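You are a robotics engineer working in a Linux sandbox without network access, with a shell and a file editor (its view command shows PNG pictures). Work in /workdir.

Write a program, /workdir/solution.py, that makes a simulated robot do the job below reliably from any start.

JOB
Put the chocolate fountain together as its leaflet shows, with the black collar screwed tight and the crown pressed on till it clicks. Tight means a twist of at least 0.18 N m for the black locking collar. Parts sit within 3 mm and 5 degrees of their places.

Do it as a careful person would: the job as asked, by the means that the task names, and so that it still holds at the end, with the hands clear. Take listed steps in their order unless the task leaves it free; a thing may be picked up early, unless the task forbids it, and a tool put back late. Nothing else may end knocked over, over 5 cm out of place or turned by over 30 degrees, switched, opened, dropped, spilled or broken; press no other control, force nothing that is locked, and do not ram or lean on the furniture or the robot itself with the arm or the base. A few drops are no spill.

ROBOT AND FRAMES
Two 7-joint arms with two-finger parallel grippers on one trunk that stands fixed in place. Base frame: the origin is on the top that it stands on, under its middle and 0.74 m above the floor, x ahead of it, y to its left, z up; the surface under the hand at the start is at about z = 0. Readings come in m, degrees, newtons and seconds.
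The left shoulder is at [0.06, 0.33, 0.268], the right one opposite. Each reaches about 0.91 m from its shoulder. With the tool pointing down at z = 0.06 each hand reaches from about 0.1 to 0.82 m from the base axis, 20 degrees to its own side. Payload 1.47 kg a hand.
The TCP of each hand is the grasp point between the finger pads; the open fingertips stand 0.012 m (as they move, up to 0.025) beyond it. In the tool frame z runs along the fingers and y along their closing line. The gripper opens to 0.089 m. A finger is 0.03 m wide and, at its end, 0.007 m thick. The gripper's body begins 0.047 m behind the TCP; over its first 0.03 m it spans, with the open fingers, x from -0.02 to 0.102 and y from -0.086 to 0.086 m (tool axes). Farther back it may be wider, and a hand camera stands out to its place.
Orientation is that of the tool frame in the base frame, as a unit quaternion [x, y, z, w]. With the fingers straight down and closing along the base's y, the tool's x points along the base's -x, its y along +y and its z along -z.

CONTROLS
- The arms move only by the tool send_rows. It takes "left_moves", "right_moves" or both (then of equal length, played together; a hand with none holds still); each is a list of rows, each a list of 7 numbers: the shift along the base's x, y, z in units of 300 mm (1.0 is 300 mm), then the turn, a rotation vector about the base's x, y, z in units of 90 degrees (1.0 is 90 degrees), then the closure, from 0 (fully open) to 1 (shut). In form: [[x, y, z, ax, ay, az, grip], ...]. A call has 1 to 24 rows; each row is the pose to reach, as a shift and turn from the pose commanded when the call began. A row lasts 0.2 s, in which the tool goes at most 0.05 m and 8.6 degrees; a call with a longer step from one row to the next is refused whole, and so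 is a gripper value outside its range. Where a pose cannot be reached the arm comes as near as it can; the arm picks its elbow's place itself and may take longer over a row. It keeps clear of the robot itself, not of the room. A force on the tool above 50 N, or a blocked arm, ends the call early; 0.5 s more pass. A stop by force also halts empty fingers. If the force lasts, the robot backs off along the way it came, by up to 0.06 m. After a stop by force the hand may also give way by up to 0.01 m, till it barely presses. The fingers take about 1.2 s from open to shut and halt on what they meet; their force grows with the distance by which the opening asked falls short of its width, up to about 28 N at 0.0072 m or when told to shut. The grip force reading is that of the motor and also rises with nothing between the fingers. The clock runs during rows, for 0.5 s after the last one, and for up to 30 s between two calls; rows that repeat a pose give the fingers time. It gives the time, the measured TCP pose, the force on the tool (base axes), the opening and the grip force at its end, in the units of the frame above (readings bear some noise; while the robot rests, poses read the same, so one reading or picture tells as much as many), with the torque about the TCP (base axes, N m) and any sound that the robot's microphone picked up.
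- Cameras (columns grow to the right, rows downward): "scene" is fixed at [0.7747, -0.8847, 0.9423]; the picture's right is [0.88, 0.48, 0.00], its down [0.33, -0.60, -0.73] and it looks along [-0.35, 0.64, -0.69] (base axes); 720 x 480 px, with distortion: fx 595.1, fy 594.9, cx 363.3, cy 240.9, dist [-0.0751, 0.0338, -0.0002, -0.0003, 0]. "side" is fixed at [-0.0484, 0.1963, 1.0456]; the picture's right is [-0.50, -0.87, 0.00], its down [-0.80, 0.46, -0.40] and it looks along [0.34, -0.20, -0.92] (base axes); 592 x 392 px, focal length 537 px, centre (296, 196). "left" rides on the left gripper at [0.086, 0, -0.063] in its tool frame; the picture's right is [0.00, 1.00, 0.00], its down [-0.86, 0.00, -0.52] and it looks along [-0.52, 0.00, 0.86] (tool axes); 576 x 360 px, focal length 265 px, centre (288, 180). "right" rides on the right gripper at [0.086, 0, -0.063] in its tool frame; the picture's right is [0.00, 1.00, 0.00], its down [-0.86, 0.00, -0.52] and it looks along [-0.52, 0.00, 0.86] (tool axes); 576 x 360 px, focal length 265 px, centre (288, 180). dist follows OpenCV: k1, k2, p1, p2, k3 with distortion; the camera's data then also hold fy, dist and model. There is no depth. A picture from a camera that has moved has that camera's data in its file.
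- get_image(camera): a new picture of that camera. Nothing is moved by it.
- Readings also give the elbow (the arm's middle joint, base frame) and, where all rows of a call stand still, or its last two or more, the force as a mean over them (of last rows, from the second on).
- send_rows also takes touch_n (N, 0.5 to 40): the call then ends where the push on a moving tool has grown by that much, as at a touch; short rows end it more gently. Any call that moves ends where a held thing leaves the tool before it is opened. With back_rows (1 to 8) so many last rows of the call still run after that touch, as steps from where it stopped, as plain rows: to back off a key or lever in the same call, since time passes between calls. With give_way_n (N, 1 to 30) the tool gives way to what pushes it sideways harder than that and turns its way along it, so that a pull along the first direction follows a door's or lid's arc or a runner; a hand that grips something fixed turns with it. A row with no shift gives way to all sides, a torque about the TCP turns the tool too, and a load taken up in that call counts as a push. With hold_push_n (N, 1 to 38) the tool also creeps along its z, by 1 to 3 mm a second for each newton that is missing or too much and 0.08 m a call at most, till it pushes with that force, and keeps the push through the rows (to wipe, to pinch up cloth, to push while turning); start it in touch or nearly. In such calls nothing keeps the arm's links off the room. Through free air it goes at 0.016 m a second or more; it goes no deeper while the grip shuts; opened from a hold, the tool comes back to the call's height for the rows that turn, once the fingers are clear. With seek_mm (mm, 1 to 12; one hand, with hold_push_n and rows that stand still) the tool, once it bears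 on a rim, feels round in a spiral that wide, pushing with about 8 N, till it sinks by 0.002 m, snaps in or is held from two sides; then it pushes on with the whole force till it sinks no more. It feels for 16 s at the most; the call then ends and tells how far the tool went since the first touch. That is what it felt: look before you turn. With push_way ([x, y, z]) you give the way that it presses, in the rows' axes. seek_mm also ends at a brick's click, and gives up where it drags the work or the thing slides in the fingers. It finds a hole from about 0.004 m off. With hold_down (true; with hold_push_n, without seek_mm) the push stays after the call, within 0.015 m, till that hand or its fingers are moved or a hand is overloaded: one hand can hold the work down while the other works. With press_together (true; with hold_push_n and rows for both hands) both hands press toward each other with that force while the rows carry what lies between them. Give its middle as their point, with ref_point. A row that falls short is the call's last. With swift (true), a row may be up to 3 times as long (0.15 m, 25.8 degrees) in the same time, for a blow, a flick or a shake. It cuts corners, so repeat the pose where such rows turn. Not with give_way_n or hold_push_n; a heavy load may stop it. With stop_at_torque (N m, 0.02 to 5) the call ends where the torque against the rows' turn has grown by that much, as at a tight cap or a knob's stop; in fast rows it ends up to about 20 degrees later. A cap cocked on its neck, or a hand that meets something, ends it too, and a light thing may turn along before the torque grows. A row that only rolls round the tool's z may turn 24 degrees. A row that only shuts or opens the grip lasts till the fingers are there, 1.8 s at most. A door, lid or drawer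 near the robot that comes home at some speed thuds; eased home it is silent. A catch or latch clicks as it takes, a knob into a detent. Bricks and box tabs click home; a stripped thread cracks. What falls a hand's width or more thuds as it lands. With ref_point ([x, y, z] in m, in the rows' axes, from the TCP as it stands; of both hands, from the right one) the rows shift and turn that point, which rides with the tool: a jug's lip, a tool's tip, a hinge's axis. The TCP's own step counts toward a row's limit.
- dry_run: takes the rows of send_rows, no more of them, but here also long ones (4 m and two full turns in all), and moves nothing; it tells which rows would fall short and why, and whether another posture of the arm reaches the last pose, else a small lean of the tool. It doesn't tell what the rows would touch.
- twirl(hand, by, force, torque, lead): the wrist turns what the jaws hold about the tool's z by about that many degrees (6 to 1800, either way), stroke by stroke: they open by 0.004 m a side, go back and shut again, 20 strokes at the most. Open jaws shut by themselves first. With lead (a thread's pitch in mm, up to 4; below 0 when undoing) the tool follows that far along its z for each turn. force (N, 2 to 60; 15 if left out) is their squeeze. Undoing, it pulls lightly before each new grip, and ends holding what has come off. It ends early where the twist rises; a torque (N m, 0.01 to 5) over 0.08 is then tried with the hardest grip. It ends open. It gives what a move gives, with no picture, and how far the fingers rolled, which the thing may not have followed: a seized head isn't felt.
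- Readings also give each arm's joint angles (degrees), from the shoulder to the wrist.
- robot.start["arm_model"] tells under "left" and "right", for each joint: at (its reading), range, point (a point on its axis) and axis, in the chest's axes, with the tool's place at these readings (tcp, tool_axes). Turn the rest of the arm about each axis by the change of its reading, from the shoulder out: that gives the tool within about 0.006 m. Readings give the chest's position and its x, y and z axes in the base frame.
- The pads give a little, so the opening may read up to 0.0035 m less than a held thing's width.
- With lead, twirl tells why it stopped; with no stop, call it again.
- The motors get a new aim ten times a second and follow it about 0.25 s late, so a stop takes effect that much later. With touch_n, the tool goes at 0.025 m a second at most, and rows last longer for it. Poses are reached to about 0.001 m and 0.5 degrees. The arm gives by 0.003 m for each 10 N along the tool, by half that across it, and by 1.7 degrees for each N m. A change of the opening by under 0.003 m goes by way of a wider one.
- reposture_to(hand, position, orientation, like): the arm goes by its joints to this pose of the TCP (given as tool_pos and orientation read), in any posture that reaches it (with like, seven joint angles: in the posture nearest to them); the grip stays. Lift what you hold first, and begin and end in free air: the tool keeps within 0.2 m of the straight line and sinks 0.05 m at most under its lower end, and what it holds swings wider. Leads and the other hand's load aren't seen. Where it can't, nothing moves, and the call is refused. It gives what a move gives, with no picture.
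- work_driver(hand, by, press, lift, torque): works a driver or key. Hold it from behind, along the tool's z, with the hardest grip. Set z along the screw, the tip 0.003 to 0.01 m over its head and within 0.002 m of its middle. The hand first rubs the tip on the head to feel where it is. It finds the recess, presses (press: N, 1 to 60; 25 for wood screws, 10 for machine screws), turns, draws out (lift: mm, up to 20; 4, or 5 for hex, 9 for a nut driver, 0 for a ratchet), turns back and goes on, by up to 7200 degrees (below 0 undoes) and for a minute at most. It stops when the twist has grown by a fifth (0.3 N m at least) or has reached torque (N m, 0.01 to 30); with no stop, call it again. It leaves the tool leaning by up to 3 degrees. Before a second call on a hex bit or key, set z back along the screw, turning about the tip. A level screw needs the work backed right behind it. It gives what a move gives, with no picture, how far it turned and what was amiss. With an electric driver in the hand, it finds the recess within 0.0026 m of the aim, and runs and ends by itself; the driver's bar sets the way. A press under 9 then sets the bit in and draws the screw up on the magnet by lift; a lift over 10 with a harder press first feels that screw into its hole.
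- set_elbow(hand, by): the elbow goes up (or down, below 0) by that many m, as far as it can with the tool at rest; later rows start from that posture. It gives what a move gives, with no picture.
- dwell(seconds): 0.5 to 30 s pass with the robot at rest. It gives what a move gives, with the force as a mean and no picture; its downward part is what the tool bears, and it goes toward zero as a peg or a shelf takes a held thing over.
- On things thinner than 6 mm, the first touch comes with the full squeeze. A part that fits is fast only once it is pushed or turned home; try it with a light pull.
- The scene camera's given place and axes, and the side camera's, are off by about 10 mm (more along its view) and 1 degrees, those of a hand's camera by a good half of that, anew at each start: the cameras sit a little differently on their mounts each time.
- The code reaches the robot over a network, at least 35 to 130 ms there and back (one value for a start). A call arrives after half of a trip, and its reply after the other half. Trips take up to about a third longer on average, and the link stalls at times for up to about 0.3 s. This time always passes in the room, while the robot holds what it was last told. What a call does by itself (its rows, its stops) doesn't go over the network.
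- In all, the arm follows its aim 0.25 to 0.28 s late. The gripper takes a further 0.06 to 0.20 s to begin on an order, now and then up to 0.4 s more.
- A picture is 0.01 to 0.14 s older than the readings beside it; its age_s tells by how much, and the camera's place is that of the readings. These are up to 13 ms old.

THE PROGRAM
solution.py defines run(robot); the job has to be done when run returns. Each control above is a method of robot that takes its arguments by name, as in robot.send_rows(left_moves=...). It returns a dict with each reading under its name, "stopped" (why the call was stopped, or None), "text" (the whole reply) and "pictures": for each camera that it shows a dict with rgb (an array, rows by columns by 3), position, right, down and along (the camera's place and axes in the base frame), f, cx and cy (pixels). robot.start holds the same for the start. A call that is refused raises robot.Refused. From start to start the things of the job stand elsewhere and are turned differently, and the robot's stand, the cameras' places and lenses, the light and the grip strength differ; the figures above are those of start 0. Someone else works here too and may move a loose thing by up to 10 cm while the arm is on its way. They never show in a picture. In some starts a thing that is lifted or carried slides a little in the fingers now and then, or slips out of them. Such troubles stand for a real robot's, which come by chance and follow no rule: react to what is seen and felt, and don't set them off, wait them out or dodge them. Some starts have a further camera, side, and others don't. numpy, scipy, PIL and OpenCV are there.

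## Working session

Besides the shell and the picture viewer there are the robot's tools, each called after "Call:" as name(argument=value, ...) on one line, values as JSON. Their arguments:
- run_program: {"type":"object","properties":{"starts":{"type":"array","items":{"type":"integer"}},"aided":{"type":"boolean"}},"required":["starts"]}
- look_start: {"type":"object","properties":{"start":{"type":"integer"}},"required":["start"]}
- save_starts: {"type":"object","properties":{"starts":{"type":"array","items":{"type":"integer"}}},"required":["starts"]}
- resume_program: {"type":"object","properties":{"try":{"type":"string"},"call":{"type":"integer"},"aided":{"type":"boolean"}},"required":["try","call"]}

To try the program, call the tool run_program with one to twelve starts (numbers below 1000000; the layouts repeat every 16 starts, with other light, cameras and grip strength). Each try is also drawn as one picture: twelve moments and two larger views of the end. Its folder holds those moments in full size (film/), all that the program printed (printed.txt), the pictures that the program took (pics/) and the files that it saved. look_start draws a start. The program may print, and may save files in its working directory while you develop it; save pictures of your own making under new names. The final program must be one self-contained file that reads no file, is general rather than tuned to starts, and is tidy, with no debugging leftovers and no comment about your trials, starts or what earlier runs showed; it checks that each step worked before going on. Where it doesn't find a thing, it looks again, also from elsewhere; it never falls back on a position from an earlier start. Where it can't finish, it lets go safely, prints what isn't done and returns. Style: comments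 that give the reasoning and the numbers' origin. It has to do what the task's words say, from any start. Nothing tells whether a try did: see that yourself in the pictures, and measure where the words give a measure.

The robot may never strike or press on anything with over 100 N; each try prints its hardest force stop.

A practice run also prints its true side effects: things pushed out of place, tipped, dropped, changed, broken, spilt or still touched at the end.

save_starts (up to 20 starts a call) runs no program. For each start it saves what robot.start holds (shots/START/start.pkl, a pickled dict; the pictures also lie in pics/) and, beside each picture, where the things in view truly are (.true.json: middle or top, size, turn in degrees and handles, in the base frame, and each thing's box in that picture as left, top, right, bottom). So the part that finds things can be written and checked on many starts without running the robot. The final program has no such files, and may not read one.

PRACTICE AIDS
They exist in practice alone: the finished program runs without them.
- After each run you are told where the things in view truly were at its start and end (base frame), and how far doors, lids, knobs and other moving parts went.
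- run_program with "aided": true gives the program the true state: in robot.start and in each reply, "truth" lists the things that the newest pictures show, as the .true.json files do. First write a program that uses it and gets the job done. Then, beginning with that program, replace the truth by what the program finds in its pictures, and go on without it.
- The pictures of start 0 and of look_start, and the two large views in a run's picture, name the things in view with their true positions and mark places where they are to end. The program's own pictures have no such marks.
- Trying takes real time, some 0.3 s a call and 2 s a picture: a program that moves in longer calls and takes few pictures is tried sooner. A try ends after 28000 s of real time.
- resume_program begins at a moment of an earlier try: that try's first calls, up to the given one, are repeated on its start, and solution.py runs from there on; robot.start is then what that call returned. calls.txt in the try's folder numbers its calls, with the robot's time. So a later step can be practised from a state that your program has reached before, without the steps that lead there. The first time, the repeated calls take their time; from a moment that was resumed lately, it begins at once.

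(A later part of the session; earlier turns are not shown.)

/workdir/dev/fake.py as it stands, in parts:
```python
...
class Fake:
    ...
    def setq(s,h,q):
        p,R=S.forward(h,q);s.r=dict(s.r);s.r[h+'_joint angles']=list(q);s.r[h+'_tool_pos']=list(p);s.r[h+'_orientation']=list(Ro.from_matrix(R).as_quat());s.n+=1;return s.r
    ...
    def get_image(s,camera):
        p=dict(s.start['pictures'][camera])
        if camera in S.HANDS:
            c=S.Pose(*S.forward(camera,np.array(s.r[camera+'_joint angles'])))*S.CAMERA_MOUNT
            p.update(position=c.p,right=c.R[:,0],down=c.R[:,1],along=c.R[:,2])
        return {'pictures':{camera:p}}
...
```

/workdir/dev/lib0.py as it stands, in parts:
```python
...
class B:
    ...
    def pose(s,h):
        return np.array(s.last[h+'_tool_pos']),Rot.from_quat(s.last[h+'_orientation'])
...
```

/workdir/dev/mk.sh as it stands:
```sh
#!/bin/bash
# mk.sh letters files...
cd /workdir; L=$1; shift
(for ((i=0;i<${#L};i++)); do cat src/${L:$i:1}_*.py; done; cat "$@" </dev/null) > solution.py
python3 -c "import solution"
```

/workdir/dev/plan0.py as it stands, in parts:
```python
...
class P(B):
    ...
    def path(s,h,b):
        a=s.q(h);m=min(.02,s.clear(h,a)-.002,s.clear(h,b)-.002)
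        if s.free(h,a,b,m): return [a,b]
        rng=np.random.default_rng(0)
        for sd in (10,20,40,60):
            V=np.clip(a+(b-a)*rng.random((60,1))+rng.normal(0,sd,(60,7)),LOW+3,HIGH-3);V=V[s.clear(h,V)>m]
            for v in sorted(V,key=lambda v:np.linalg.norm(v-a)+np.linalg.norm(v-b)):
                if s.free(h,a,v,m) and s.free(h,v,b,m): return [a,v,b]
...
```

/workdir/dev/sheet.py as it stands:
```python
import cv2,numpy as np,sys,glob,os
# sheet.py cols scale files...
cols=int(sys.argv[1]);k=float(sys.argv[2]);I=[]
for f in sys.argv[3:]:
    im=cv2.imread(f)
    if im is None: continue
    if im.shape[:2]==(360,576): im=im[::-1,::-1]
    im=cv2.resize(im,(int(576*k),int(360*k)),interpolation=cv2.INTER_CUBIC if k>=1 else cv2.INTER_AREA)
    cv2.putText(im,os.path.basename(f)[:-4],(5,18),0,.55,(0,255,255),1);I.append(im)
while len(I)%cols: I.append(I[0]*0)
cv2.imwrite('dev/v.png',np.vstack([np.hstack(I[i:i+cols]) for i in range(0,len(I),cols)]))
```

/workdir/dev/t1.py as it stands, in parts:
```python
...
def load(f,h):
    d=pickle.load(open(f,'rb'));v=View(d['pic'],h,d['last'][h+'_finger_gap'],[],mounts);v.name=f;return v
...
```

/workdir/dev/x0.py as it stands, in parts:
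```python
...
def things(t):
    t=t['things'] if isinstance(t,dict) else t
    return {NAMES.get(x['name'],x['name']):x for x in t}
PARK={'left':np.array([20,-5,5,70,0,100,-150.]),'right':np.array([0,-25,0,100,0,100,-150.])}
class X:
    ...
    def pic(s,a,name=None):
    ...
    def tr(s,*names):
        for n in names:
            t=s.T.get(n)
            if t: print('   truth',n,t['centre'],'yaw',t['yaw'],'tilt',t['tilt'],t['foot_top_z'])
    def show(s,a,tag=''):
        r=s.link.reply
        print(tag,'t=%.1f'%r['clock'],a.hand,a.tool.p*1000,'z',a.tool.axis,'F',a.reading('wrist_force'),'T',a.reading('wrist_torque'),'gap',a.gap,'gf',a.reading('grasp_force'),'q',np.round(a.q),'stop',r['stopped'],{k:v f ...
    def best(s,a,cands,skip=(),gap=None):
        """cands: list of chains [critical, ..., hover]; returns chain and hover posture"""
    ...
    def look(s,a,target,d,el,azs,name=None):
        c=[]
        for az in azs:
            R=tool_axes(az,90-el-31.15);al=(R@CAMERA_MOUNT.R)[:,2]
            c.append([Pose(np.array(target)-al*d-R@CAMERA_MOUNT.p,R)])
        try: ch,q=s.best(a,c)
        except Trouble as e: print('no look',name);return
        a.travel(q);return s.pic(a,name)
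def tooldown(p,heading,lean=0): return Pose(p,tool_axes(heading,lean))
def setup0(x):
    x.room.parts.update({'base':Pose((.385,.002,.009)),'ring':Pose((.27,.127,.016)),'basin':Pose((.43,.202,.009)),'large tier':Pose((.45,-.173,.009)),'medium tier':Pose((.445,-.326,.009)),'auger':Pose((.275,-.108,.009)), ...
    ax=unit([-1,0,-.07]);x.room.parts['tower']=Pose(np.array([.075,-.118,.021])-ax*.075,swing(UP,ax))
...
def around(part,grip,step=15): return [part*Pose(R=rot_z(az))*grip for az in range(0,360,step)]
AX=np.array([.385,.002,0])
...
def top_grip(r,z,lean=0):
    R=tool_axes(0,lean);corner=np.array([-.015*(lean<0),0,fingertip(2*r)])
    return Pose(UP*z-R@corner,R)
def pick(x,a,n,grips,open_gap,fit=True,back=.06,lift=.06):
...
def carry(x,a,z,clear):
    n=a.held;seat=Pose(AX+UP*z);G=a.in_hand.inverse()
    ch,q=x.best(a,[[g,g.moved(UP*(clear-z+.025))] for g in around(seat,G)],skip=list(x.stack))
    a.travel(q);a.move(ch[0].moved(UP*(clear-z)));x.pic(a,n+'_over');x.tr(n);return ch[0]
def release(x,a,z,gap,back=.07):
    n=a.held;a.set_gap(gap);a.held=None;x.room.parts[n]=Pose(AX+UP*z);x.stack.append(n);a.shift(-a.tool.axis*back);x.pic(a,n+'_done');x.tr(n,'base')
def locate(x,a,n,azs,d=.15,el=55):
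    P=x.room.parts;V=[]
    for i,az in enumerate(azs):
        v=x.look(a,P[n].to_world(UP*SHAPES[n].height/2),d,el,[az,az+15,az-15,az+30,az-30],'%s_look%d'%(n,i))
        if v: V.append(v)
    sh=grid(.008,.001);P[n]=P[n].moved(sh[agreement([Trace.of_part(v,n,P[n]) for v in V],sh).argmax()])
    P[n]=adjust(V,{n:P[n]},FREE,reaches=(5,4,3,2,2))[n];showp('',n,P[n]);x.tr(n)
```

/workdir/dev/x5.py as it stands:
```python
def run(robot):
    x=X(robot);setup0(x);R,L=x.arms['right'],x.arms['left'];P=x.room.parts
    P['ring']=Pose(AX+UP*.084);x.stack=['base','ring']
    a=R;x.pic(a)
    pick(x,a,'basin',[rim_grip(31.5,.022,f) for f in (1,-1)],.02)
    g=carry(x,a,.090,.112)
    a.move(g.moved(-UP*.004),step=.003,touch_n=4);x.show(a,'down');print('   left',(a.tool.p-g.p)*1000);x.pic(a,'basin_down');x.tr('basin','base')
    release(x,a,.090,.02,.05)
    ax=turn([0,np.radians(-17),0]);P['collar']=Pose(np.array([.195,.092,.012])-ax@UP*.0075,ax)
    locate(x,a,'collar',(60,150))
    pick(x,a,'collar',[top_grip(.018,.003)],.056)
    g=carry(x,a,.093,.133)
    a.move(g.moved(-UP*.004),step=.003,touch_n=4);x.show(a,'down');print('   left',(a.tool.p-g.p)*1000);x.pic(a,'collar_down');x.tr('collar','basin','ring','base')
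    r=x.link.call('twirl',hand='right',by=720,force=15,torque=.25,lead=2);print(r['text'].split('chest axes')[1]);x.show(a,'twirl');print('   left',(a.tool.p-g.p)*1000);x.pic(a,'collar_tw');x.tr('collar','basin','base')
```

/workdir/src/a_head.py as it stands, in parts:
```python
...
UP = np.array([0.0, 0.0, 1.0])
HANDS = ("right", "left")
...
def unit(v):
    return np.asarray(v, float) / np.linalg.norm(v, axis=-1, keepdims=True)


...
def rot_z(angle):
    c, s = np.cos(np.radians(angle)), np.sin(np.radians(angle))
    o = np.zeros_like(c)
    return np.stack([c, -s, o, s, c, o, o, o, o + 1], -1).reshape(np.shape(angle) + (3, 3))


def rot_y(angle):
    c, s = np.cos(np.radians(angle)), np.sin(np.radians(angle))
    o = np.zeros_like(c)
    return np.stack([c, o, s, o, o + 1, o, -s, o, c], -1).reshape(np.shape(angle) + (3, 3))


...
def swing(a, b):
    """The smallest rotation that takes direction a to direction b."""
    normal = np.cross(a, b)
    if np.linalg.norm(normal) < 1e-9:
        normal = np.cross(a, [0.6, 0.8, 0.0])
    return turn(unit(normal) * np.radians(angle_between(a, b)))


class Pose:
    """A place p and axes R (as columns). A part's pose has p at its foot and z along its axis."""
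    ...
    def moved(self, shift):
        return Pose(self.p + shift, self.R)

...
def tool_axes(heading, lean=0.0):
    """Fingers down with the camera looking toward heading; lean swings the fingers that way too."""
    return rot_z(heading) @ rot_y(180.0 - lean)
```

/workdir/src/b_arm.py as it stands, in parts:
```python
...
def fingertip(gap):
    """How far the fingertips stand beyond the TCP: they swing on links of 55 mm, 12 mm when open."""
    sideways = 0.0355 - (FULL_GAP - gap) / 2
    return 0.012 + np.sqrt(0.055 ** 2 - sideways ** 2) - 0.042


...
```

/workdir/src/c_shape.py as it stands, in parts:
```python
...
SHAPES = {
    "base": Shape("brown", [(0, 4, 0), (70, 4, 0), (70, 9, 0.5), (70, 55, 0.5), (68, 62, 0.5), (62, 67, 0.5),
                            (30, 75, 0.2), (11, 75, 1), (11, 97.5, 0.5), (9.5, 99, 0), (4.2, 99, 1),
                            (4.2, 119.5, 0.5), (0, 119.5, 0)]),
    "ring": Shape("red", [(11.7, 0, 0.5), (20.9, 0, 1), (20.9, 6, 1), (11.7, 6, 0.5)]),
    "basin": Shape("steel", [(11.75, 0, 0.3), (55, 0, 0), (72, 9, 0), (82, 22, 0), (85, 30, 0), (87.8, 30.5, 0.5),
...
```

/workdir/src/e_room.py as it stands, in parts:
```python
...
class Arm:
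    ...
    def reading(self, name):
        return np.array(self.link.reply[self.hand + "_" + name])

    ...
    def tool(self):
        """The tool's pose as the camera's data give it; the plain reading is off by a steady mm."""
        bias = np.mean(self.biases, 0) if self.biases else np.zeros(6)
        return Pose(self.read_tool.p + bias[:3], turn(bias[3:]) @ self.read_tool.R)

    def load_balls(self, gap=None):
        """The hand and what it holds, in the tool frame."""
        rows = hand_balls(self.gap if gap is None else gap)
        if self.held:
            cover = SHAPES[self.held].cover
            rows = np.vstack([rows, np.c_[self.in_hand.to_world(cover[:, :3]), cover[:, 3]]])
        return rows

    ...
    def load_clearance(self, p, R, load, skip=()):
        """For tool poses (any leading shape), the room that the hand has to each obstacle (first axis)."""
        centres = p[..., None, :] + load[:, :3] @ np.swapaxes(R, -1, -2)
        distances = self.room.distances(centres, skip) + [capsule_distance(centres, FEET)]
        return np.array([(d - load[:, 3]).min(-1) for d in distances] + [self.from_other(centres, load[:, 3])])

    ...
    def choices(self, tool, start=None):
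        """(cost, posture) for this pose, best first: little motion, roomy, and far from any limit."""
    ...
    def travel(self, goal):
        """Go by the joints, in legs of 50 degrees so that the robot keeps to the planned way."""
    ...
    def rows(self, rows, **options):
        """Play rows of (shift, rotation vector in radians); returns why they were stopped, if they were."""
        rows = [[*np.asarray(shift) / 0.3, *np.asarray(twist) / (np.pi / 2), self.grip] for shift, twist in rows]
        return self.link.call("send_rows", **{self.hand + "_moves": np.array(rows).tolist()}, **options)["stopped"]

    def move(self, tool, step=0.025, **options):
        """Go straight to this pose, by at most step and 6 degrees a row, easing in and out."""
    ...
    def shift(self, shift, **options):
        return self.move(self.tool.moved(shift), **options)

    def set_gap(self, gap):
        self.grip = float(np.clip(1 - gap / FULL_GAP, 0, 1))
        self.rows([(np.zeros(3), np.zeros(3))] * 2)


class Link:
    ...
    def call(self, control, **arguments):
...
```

View /workdir/dev/v.png

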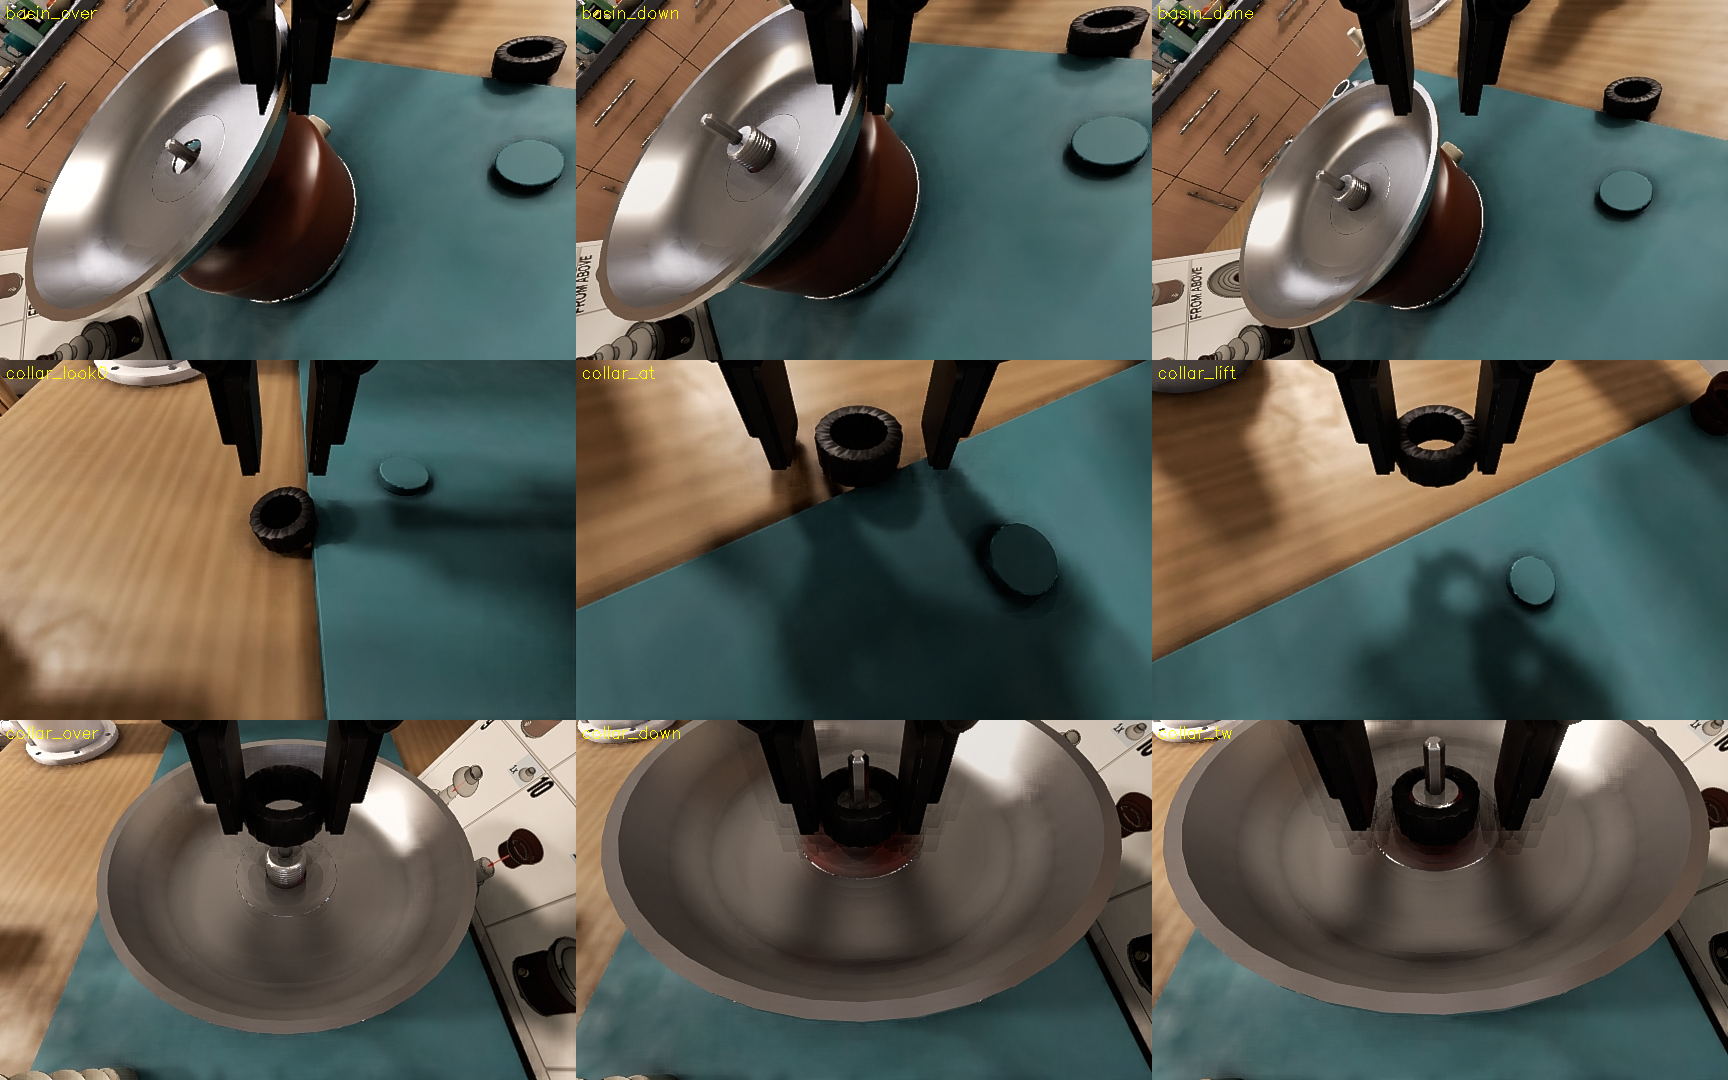

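```bash
cd /workdir && cat > dev/x6.py <<'EOF'
def txt(x): print('   |',x.link.reply['text'].split('chest axes')[1].split('\n',1)[-1].replace('\n',' | '))
def run(robot):
    x=X(robot);setup0(x);R,L=x.arms['right'],x.arms['left'];P=x.room.parts
    P['ring']=Pose(AX+UP*.084);P['basin']=Pose(AX+UP*.09);P['collar']=Pose(AX+UP*.093);x.stack=['base','ring','basin','collar']
    a=R;x.pic(a);x.pic(L)
    r=x.link.call('twirl',hand='right',by=720,force=15,torque=.25,lead=2);txt(x);x.show(a,'twirl');x.pic(a,'collar_tw');x.tr('collar','basin','base')
    a.set_gap(0);x.show(a,'grip')
    for i in range(4):
        a.rows([(np.zeros(3),a.tool.axis*np.radians(1.0))]+[(np.zeros(3),a.tool.axis*np.radians(2.0))]*3);x.show(a,'turn');txt(x);x.pic(a);x.tr('collar','basin','base')
        if abs(a.reading('wrist_torque')[2])>.3: break
    a.set_gap(.056);a.shift(UP*.08)
    pick(x,a,'auger',[top_grip(.012,.128-.04)],.05,fit=False,lift=.03)
    ch,q=x.best(a,[[tooldown((.33,.0,.36),h)] for h in range(0,360,30)]);a.travel(q)
    hub=(a.tool*a.in_hand).p
    x.look(L,hub,.13,-35,[-90,-70,-110,-50,-30],'hub0')
    x.look(L,hub+UP*.06,.2,0,[-90,-70,-110,-50,-30],'hub1')
    x.pic(a,'auger_hand');x.tr('auger')
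    L.travel(PARK['left'])
EOF
dev/mk.sh abcde dev/x0.py dev/x6.py; tail -2 runs/010_start0/calls.txt
```

```text
75 141.6 s twirl
76 141.7 s get_image
```

Call:
resume_program(try="010_start0", call=76, aided=true)

```text
start 0: the program ran to its end; ended at 223 s after 37 calls; force stops 0; side effects: choc auger is still touched; picture: runs/011_start0/film.png
truly, at the start (base frame, m): red sealing ring middle [0.27, 0.127, 0.019], turned -90.0 degrees; steel chocolate basin middle [0.43, 0.202, 0.026], turned -90.0 degrees; cream auger middle [0.275, -0.108, 0.073], turned -90.0 degrees; stepped steel tower middle [0.075, -0.118, 0.021], turned 91.0 degrees; large steel tier middle [0.45, -0.173, 0.025], turned -90.0 degrees; medium steel tier middle [0.445, -0.326, 0.024], turned -90.0 degrees; small steel tier middle [0.3, -0.313, 0.023], turned -90.0 degrees; black locking collar middle [0.195, 0.092, 0.012], turned 161.0 degrees; brown crown cup middle [0.231, 0.368, 0.021], turned -109.0 degrees; chocolate fountain base middle [0.38, 0.002, 0.069], turned -90.0 degrees; chocolate fountain leaflet middle [0.644, 0.002, 0.133], turned -90.0 degrees; teal fountain board middle [0.375, 0.002, 0.011], turned -90.0 degrees
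truly, at the end (base frame, m): red sealing ring middle [0.384, 0.003, 0.087], turned -109.0 degrees; steel chocolate basin middle [0.385, 0.003, 0.106], turned -139.0 degrees; cream auger middle [0.33, -0.001, 0.312], turned -90.0 degrees; stepped steel tower middle [0.075, -0.118, 0.021], turned 91.0 degrees; large steel tier middle [0.45, -0.173, 0.025], turned -90.0 degrees; medium steel tier middle [0.445, -0.326, 0.024], turned -90.0 degrees; small steel tier middle [0.3, -0.313, 0.023], turned -90.0 degrees; black locking collar middle [0.384, 0.002, 0.1], turned 87.0 degrees; brown crown cup middle [0.231, 0.368, 0.021], turned -109.0 degrees; chocolate fountain base middle [0.379, 0.003, 0.069], turned -93.0 degrees; teal fountain board middle [0.375, 0.002, 0.011], turned -90.0 degrees; chocolate fountain leaflet middle [0.644, 0.002, 0.133], turned -90.0 degrees
-260.0]}
   | : [[1.0, 0.0, 0.0], [0.0, 1.0, 0.0], [0.0, 0.0, 1.0]]
   truth collar [0.384, 0.002, 0.1] yaw 89.0 tilt 0 [0.093, 0.108]
   truth basin [0.385, 0.003, 0.106] yaw -139.0 tilt 0 [0.09, 0.123]
   truth base [0.379, 0.003, 0.069] yaw -93.0 tilt 0 [0.009, 0.129]
turn t=187.4 right [385.08   0.7  120.3 ] z [-0.01  0.03 -1.  ] F [ 1.6  2.1 -1. ] T [-0.12 -0.11  0.34] gap 0.0349 gf 28.3 q [ 82.   8. -37. 128.   9.  44.  86.] stop None {"right joints allow a turn about the tool's z of": [90.0, -260.0]}
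   | : [[1.0, 0.0, 0.0], [0.0, 1.0, 0.0], [0.0, 0.0, 1.0]]
   truth collar [0.384, 0.002, 0.1] yaw 87.0 tilt 0 [0.093, 0.108]
   truth basin [0.385, 0.003, 0.106] yaw -139.0 tilt 0 [0.09, 0.123]
   truth base [0.379, 0.003, 0.069] yaw -93.0 tilt 0 [0.009, 0.129]
  REP right dt 2.0 [ 82.  -0. -37. 122.   2.  57.  92.] -> [ 86. -36. -37. 151. -24.  62.  96.] got [ 81. -35. -33. 152. -21.  60.  94.] None
auger at t=196.7 right [ 275.91 -107.51  122.27] z [ 0.  0. -1.] F [ 0.5  0.  -0.4] T [-0.03  0.    0.04] gap 0.05 gf 0.0 q [ 82. -27. -38. 157. -22.  47.  93.] stop None {"right joints allow a turn about the tool's z of": [100.0, -300.0]}
closed t=198.6 right [ 275.6  -107.92  121.68] z [-0. -0. -1.] F [0.3 0.  0. ] T [ 0.   -0.02  0.02] gap 0.023 gf 28.2 q [ 82. -27. -38. 157. -22.  47.  93.] stop None {"right joints allow a turn about the tool's z of": [100.0, -300.0]}
   truth auger [0.275, -0.108, 0.073] yaw -90.0 tilt 0 [0.009, 0.137]
lifted t=200.1 right [ 275.13 -108.32  152.7 ] z [-0. -0. -1.] F [ 0.6  0.9 -0.5] T [-0.01  0.02 -0.03] gap 0.023 gf 27.8 q [ 81. -31. -35. 154. -21.  54.  93.] stop None {"right joints allow a turn about the tool's z of": [150.0, -310.0]}
   truth auger [0.275, -0.108, 0.104] yaw -90.0 tilt 0 [0.04, 0.168]
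   fit prior auger [ 274.8  -108.4   104.22] axis [0. 0. 1.] tilt 0.1
  REP right dt 2.5 [ 81. -31. -35. 154. -21.  54.  93.] -> [ 97. -43. -46. 125. -35.  98.  82.] got [ 91. -39. -44. 126. -32.  95.  78.] None
  REP right dt 2.1 [ 91. -39. -44. 126. -32.  95.  78.] -> [ 91. -12. -35. 106.  -7.  84.  87.] got [ 86. -12. -31. 106.  -6.  84.  86.] None
  REP left dt 3.1 [  21.   -5.    4.   70.   -0.  100. -150.] -> [   7.   -5.    6.   76.   20.   93. -104.] got [  15.   -5.   -1.   76.   19.   93. -104.] None
   truth auger [0.33, -0.001, 0.312] yaw -90.0 tilt 0 [0.247, 0.376]
  REP left dt 1.6 [  2. -17.   2.  91.  33.  85. -19.] -> [ -3. -18.   5.  72.  23.  82. -61.] got [  2. -18.   2.  72.  22.  82. -60.] None
```

```bash
cd /workdir && cat > dev/pr.sh <<'EOF'
#!/bin/bash
sed 's/{"right joints.*//; s/{"left joints.*//; s/; the commanded pose.*//' /workdir/runs/$1*/printed.txt | grep -v "REP.*None" | cut -c1-${2:-240}
EOF
chmod +x dev/pr.sh; dev/pr.sh 011; python3 dev/sheet.py 3 1.0 runs/011_start0/{collar_tw,auger_hover,auger_closed,hub0,hub1,auger_hand}.png
```

```text
   | fingers rolled: 369.0 | strokes: 4 | stopped: the twist at the wrist rose to the torque asked for
twirl t=181.4 right [385.04   0.83 120.38] z [-0.    0.03 -1.  ] F [-0.5 -0.1  0.5] T [-0.01 -0.01  0.  ] gap 0.0521 gf 0.1 q [ 81.   8. -37. 128.   9.  44.  80.] stop the twist at the wrist rose to the torque asked for {'fingers rolled': 3
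   truth collar [0.384, 0.002, 0.1] yaw 92.0 tilt 0 [0.093, 0.108]
   truth basin [0.385, 0.003, 0.106] yaw -138.0 tilt 0 [0.09, 0.123]
   truth base [0.379, 0.003, 0.069] yaw -93.0 tilt 0 [0.009, 0.129]
grip t=183.1 right [385.08   0.88 120.26] z [-0.01  0.03 -1.  ] F [-0.6 -1.1  0.9] T [ 0.02 -0.03 -0.01] gap 0.0349 gf 27.4 q [ 81.   8. -37. 128.   9.  44.  80.] stop None 
turn t=184.4 right [385.08   0.88 120.26] z [-0.    0.03 -1.  ] F [-1.  -2.1  1.7] T [0.06 0.01 0.23] gap 0.0349 gf 28.2 q [ 81.   8. -37. 128.   9.  44.  82.] stop None 
   | : [[1.0, 0.0, 0.0], [0.0, 1.0, 0.0], [0.0, 0.0, 1.0]]
   truth collar [0.384, 0.002, 0.1] yaw 90.0 tilt 0 [0.093, 0.108]
   truth basin [0.385, 0.003, 0.106] yaw -139.0 tilt 0 [0.09, 0.123]
   truth base [0.379, 0.003, 0.069] yaw -93.0 tilt 0 [0.009, 0.129]
turn t=185.9 right [385.09   0.82 120.3 ] z [-0.01  0.03 -1.  ] F [-3.  -2.8  1.5] T [ 0.05 -0.01  0.29] gap 0.0349 gf 27.8 q [ 82.   8. -37. 128.   9.  44.  84.] stop None 
   | : [[1.0, 0.0, 0.0], [0.0, 1.0, 0.0], [0.0, 0.0, 1.0]]
   truth collar [0.384, 0.002, 0.1] yaw 89.0 tilt 0 [0.093, 0.108]
   truth basin [0.385, 0.003, 0.106] yaw -139.0 tilt 0 [0.09, 0.123]
   truth base [0.379, 0.003, 0.069] yaw -93.0 tilt 0 [0.009, 0.129]
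turn t=187.4 right [385.08   0.7  120.3 ] z [-0.01  0.03 -1.  ] F [ 1.6  2.1 -1. ] T [-0.12 -0.11  0.34] gap 0.0349 gf 28.3 q [ 82.   8. -37. 128.   9.  44.  86.] stop None 
   | : [[1.0, 0.0, 0.0], [0.0, 1.0, 0.0], [0.0, 0.0, 1.0]]
   truth collar [0.384, 0.002, 0.1] yaw 87.0 tilt 0 [0.093, 0.108]
   truth basin [0.385, 0.003, 0.106] yaw -139.0 tilt 0 [0.09, 0.123]
   truth base [0.379, 0.003, 0.069] yaw -93.0 tilt 0 [0.009, 0.129]
auger at t=196.7 right [ 275.91 -107.51  122.27] z [ 0.  0. -1.] F [ 0.5  0.  -0.4] T [-0.03  0.    0.04] gap 0.05 gf 0.0 q [ 82. -27. -38. 157. -22.  47.  93.] stop None 
closed t=198.6 right [ 275.6  -107.92  121.68] z [-0. -0. -1.] F [0.3 0.  0. ] T [ 0.   -0.02  0.02] gap 0.023 gf 28.2 q [ 82. -27. -38. 157. -22.  47.  93.] stop None 
   truth auger [0.275, -0.108, 0.073] yaw -90.0 tilt 0 [0.009, 0.137]
lifted t=200.1 right [ 275.13 -108.32  152.7 ] z [-0. -0. -1.] F [ 0.6  0.9 -0.5] T [-0.01  0.02 -0.03] gap 0.023 gf 27.8 q [ 81. -31. -35. 154. -21.  54.  93.] stop None 
   truth auger [0.275, -0.108, 0.104] yaw -90.0 tilt 0 [0.04, 0.168]
   fit prior auger [ 274.8  -108.4   104.22] axis [0. 0. 1.] tilt 0.1
   truth auger [0.33, -0.001, 0.312] yaw -90.0 tilt 0 [0.247, 0.376]
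```

View /workdir/dev/v.png

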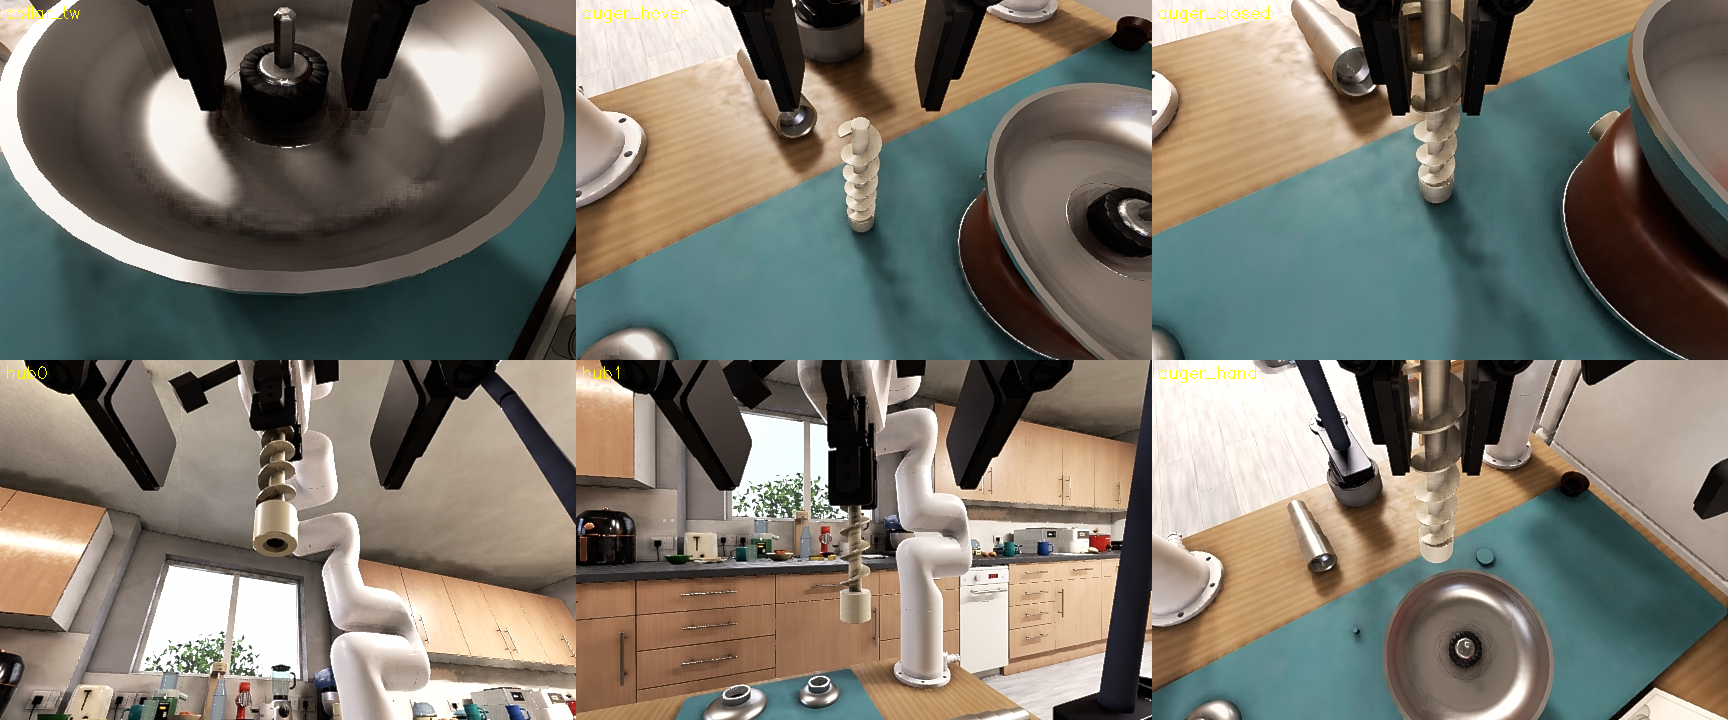

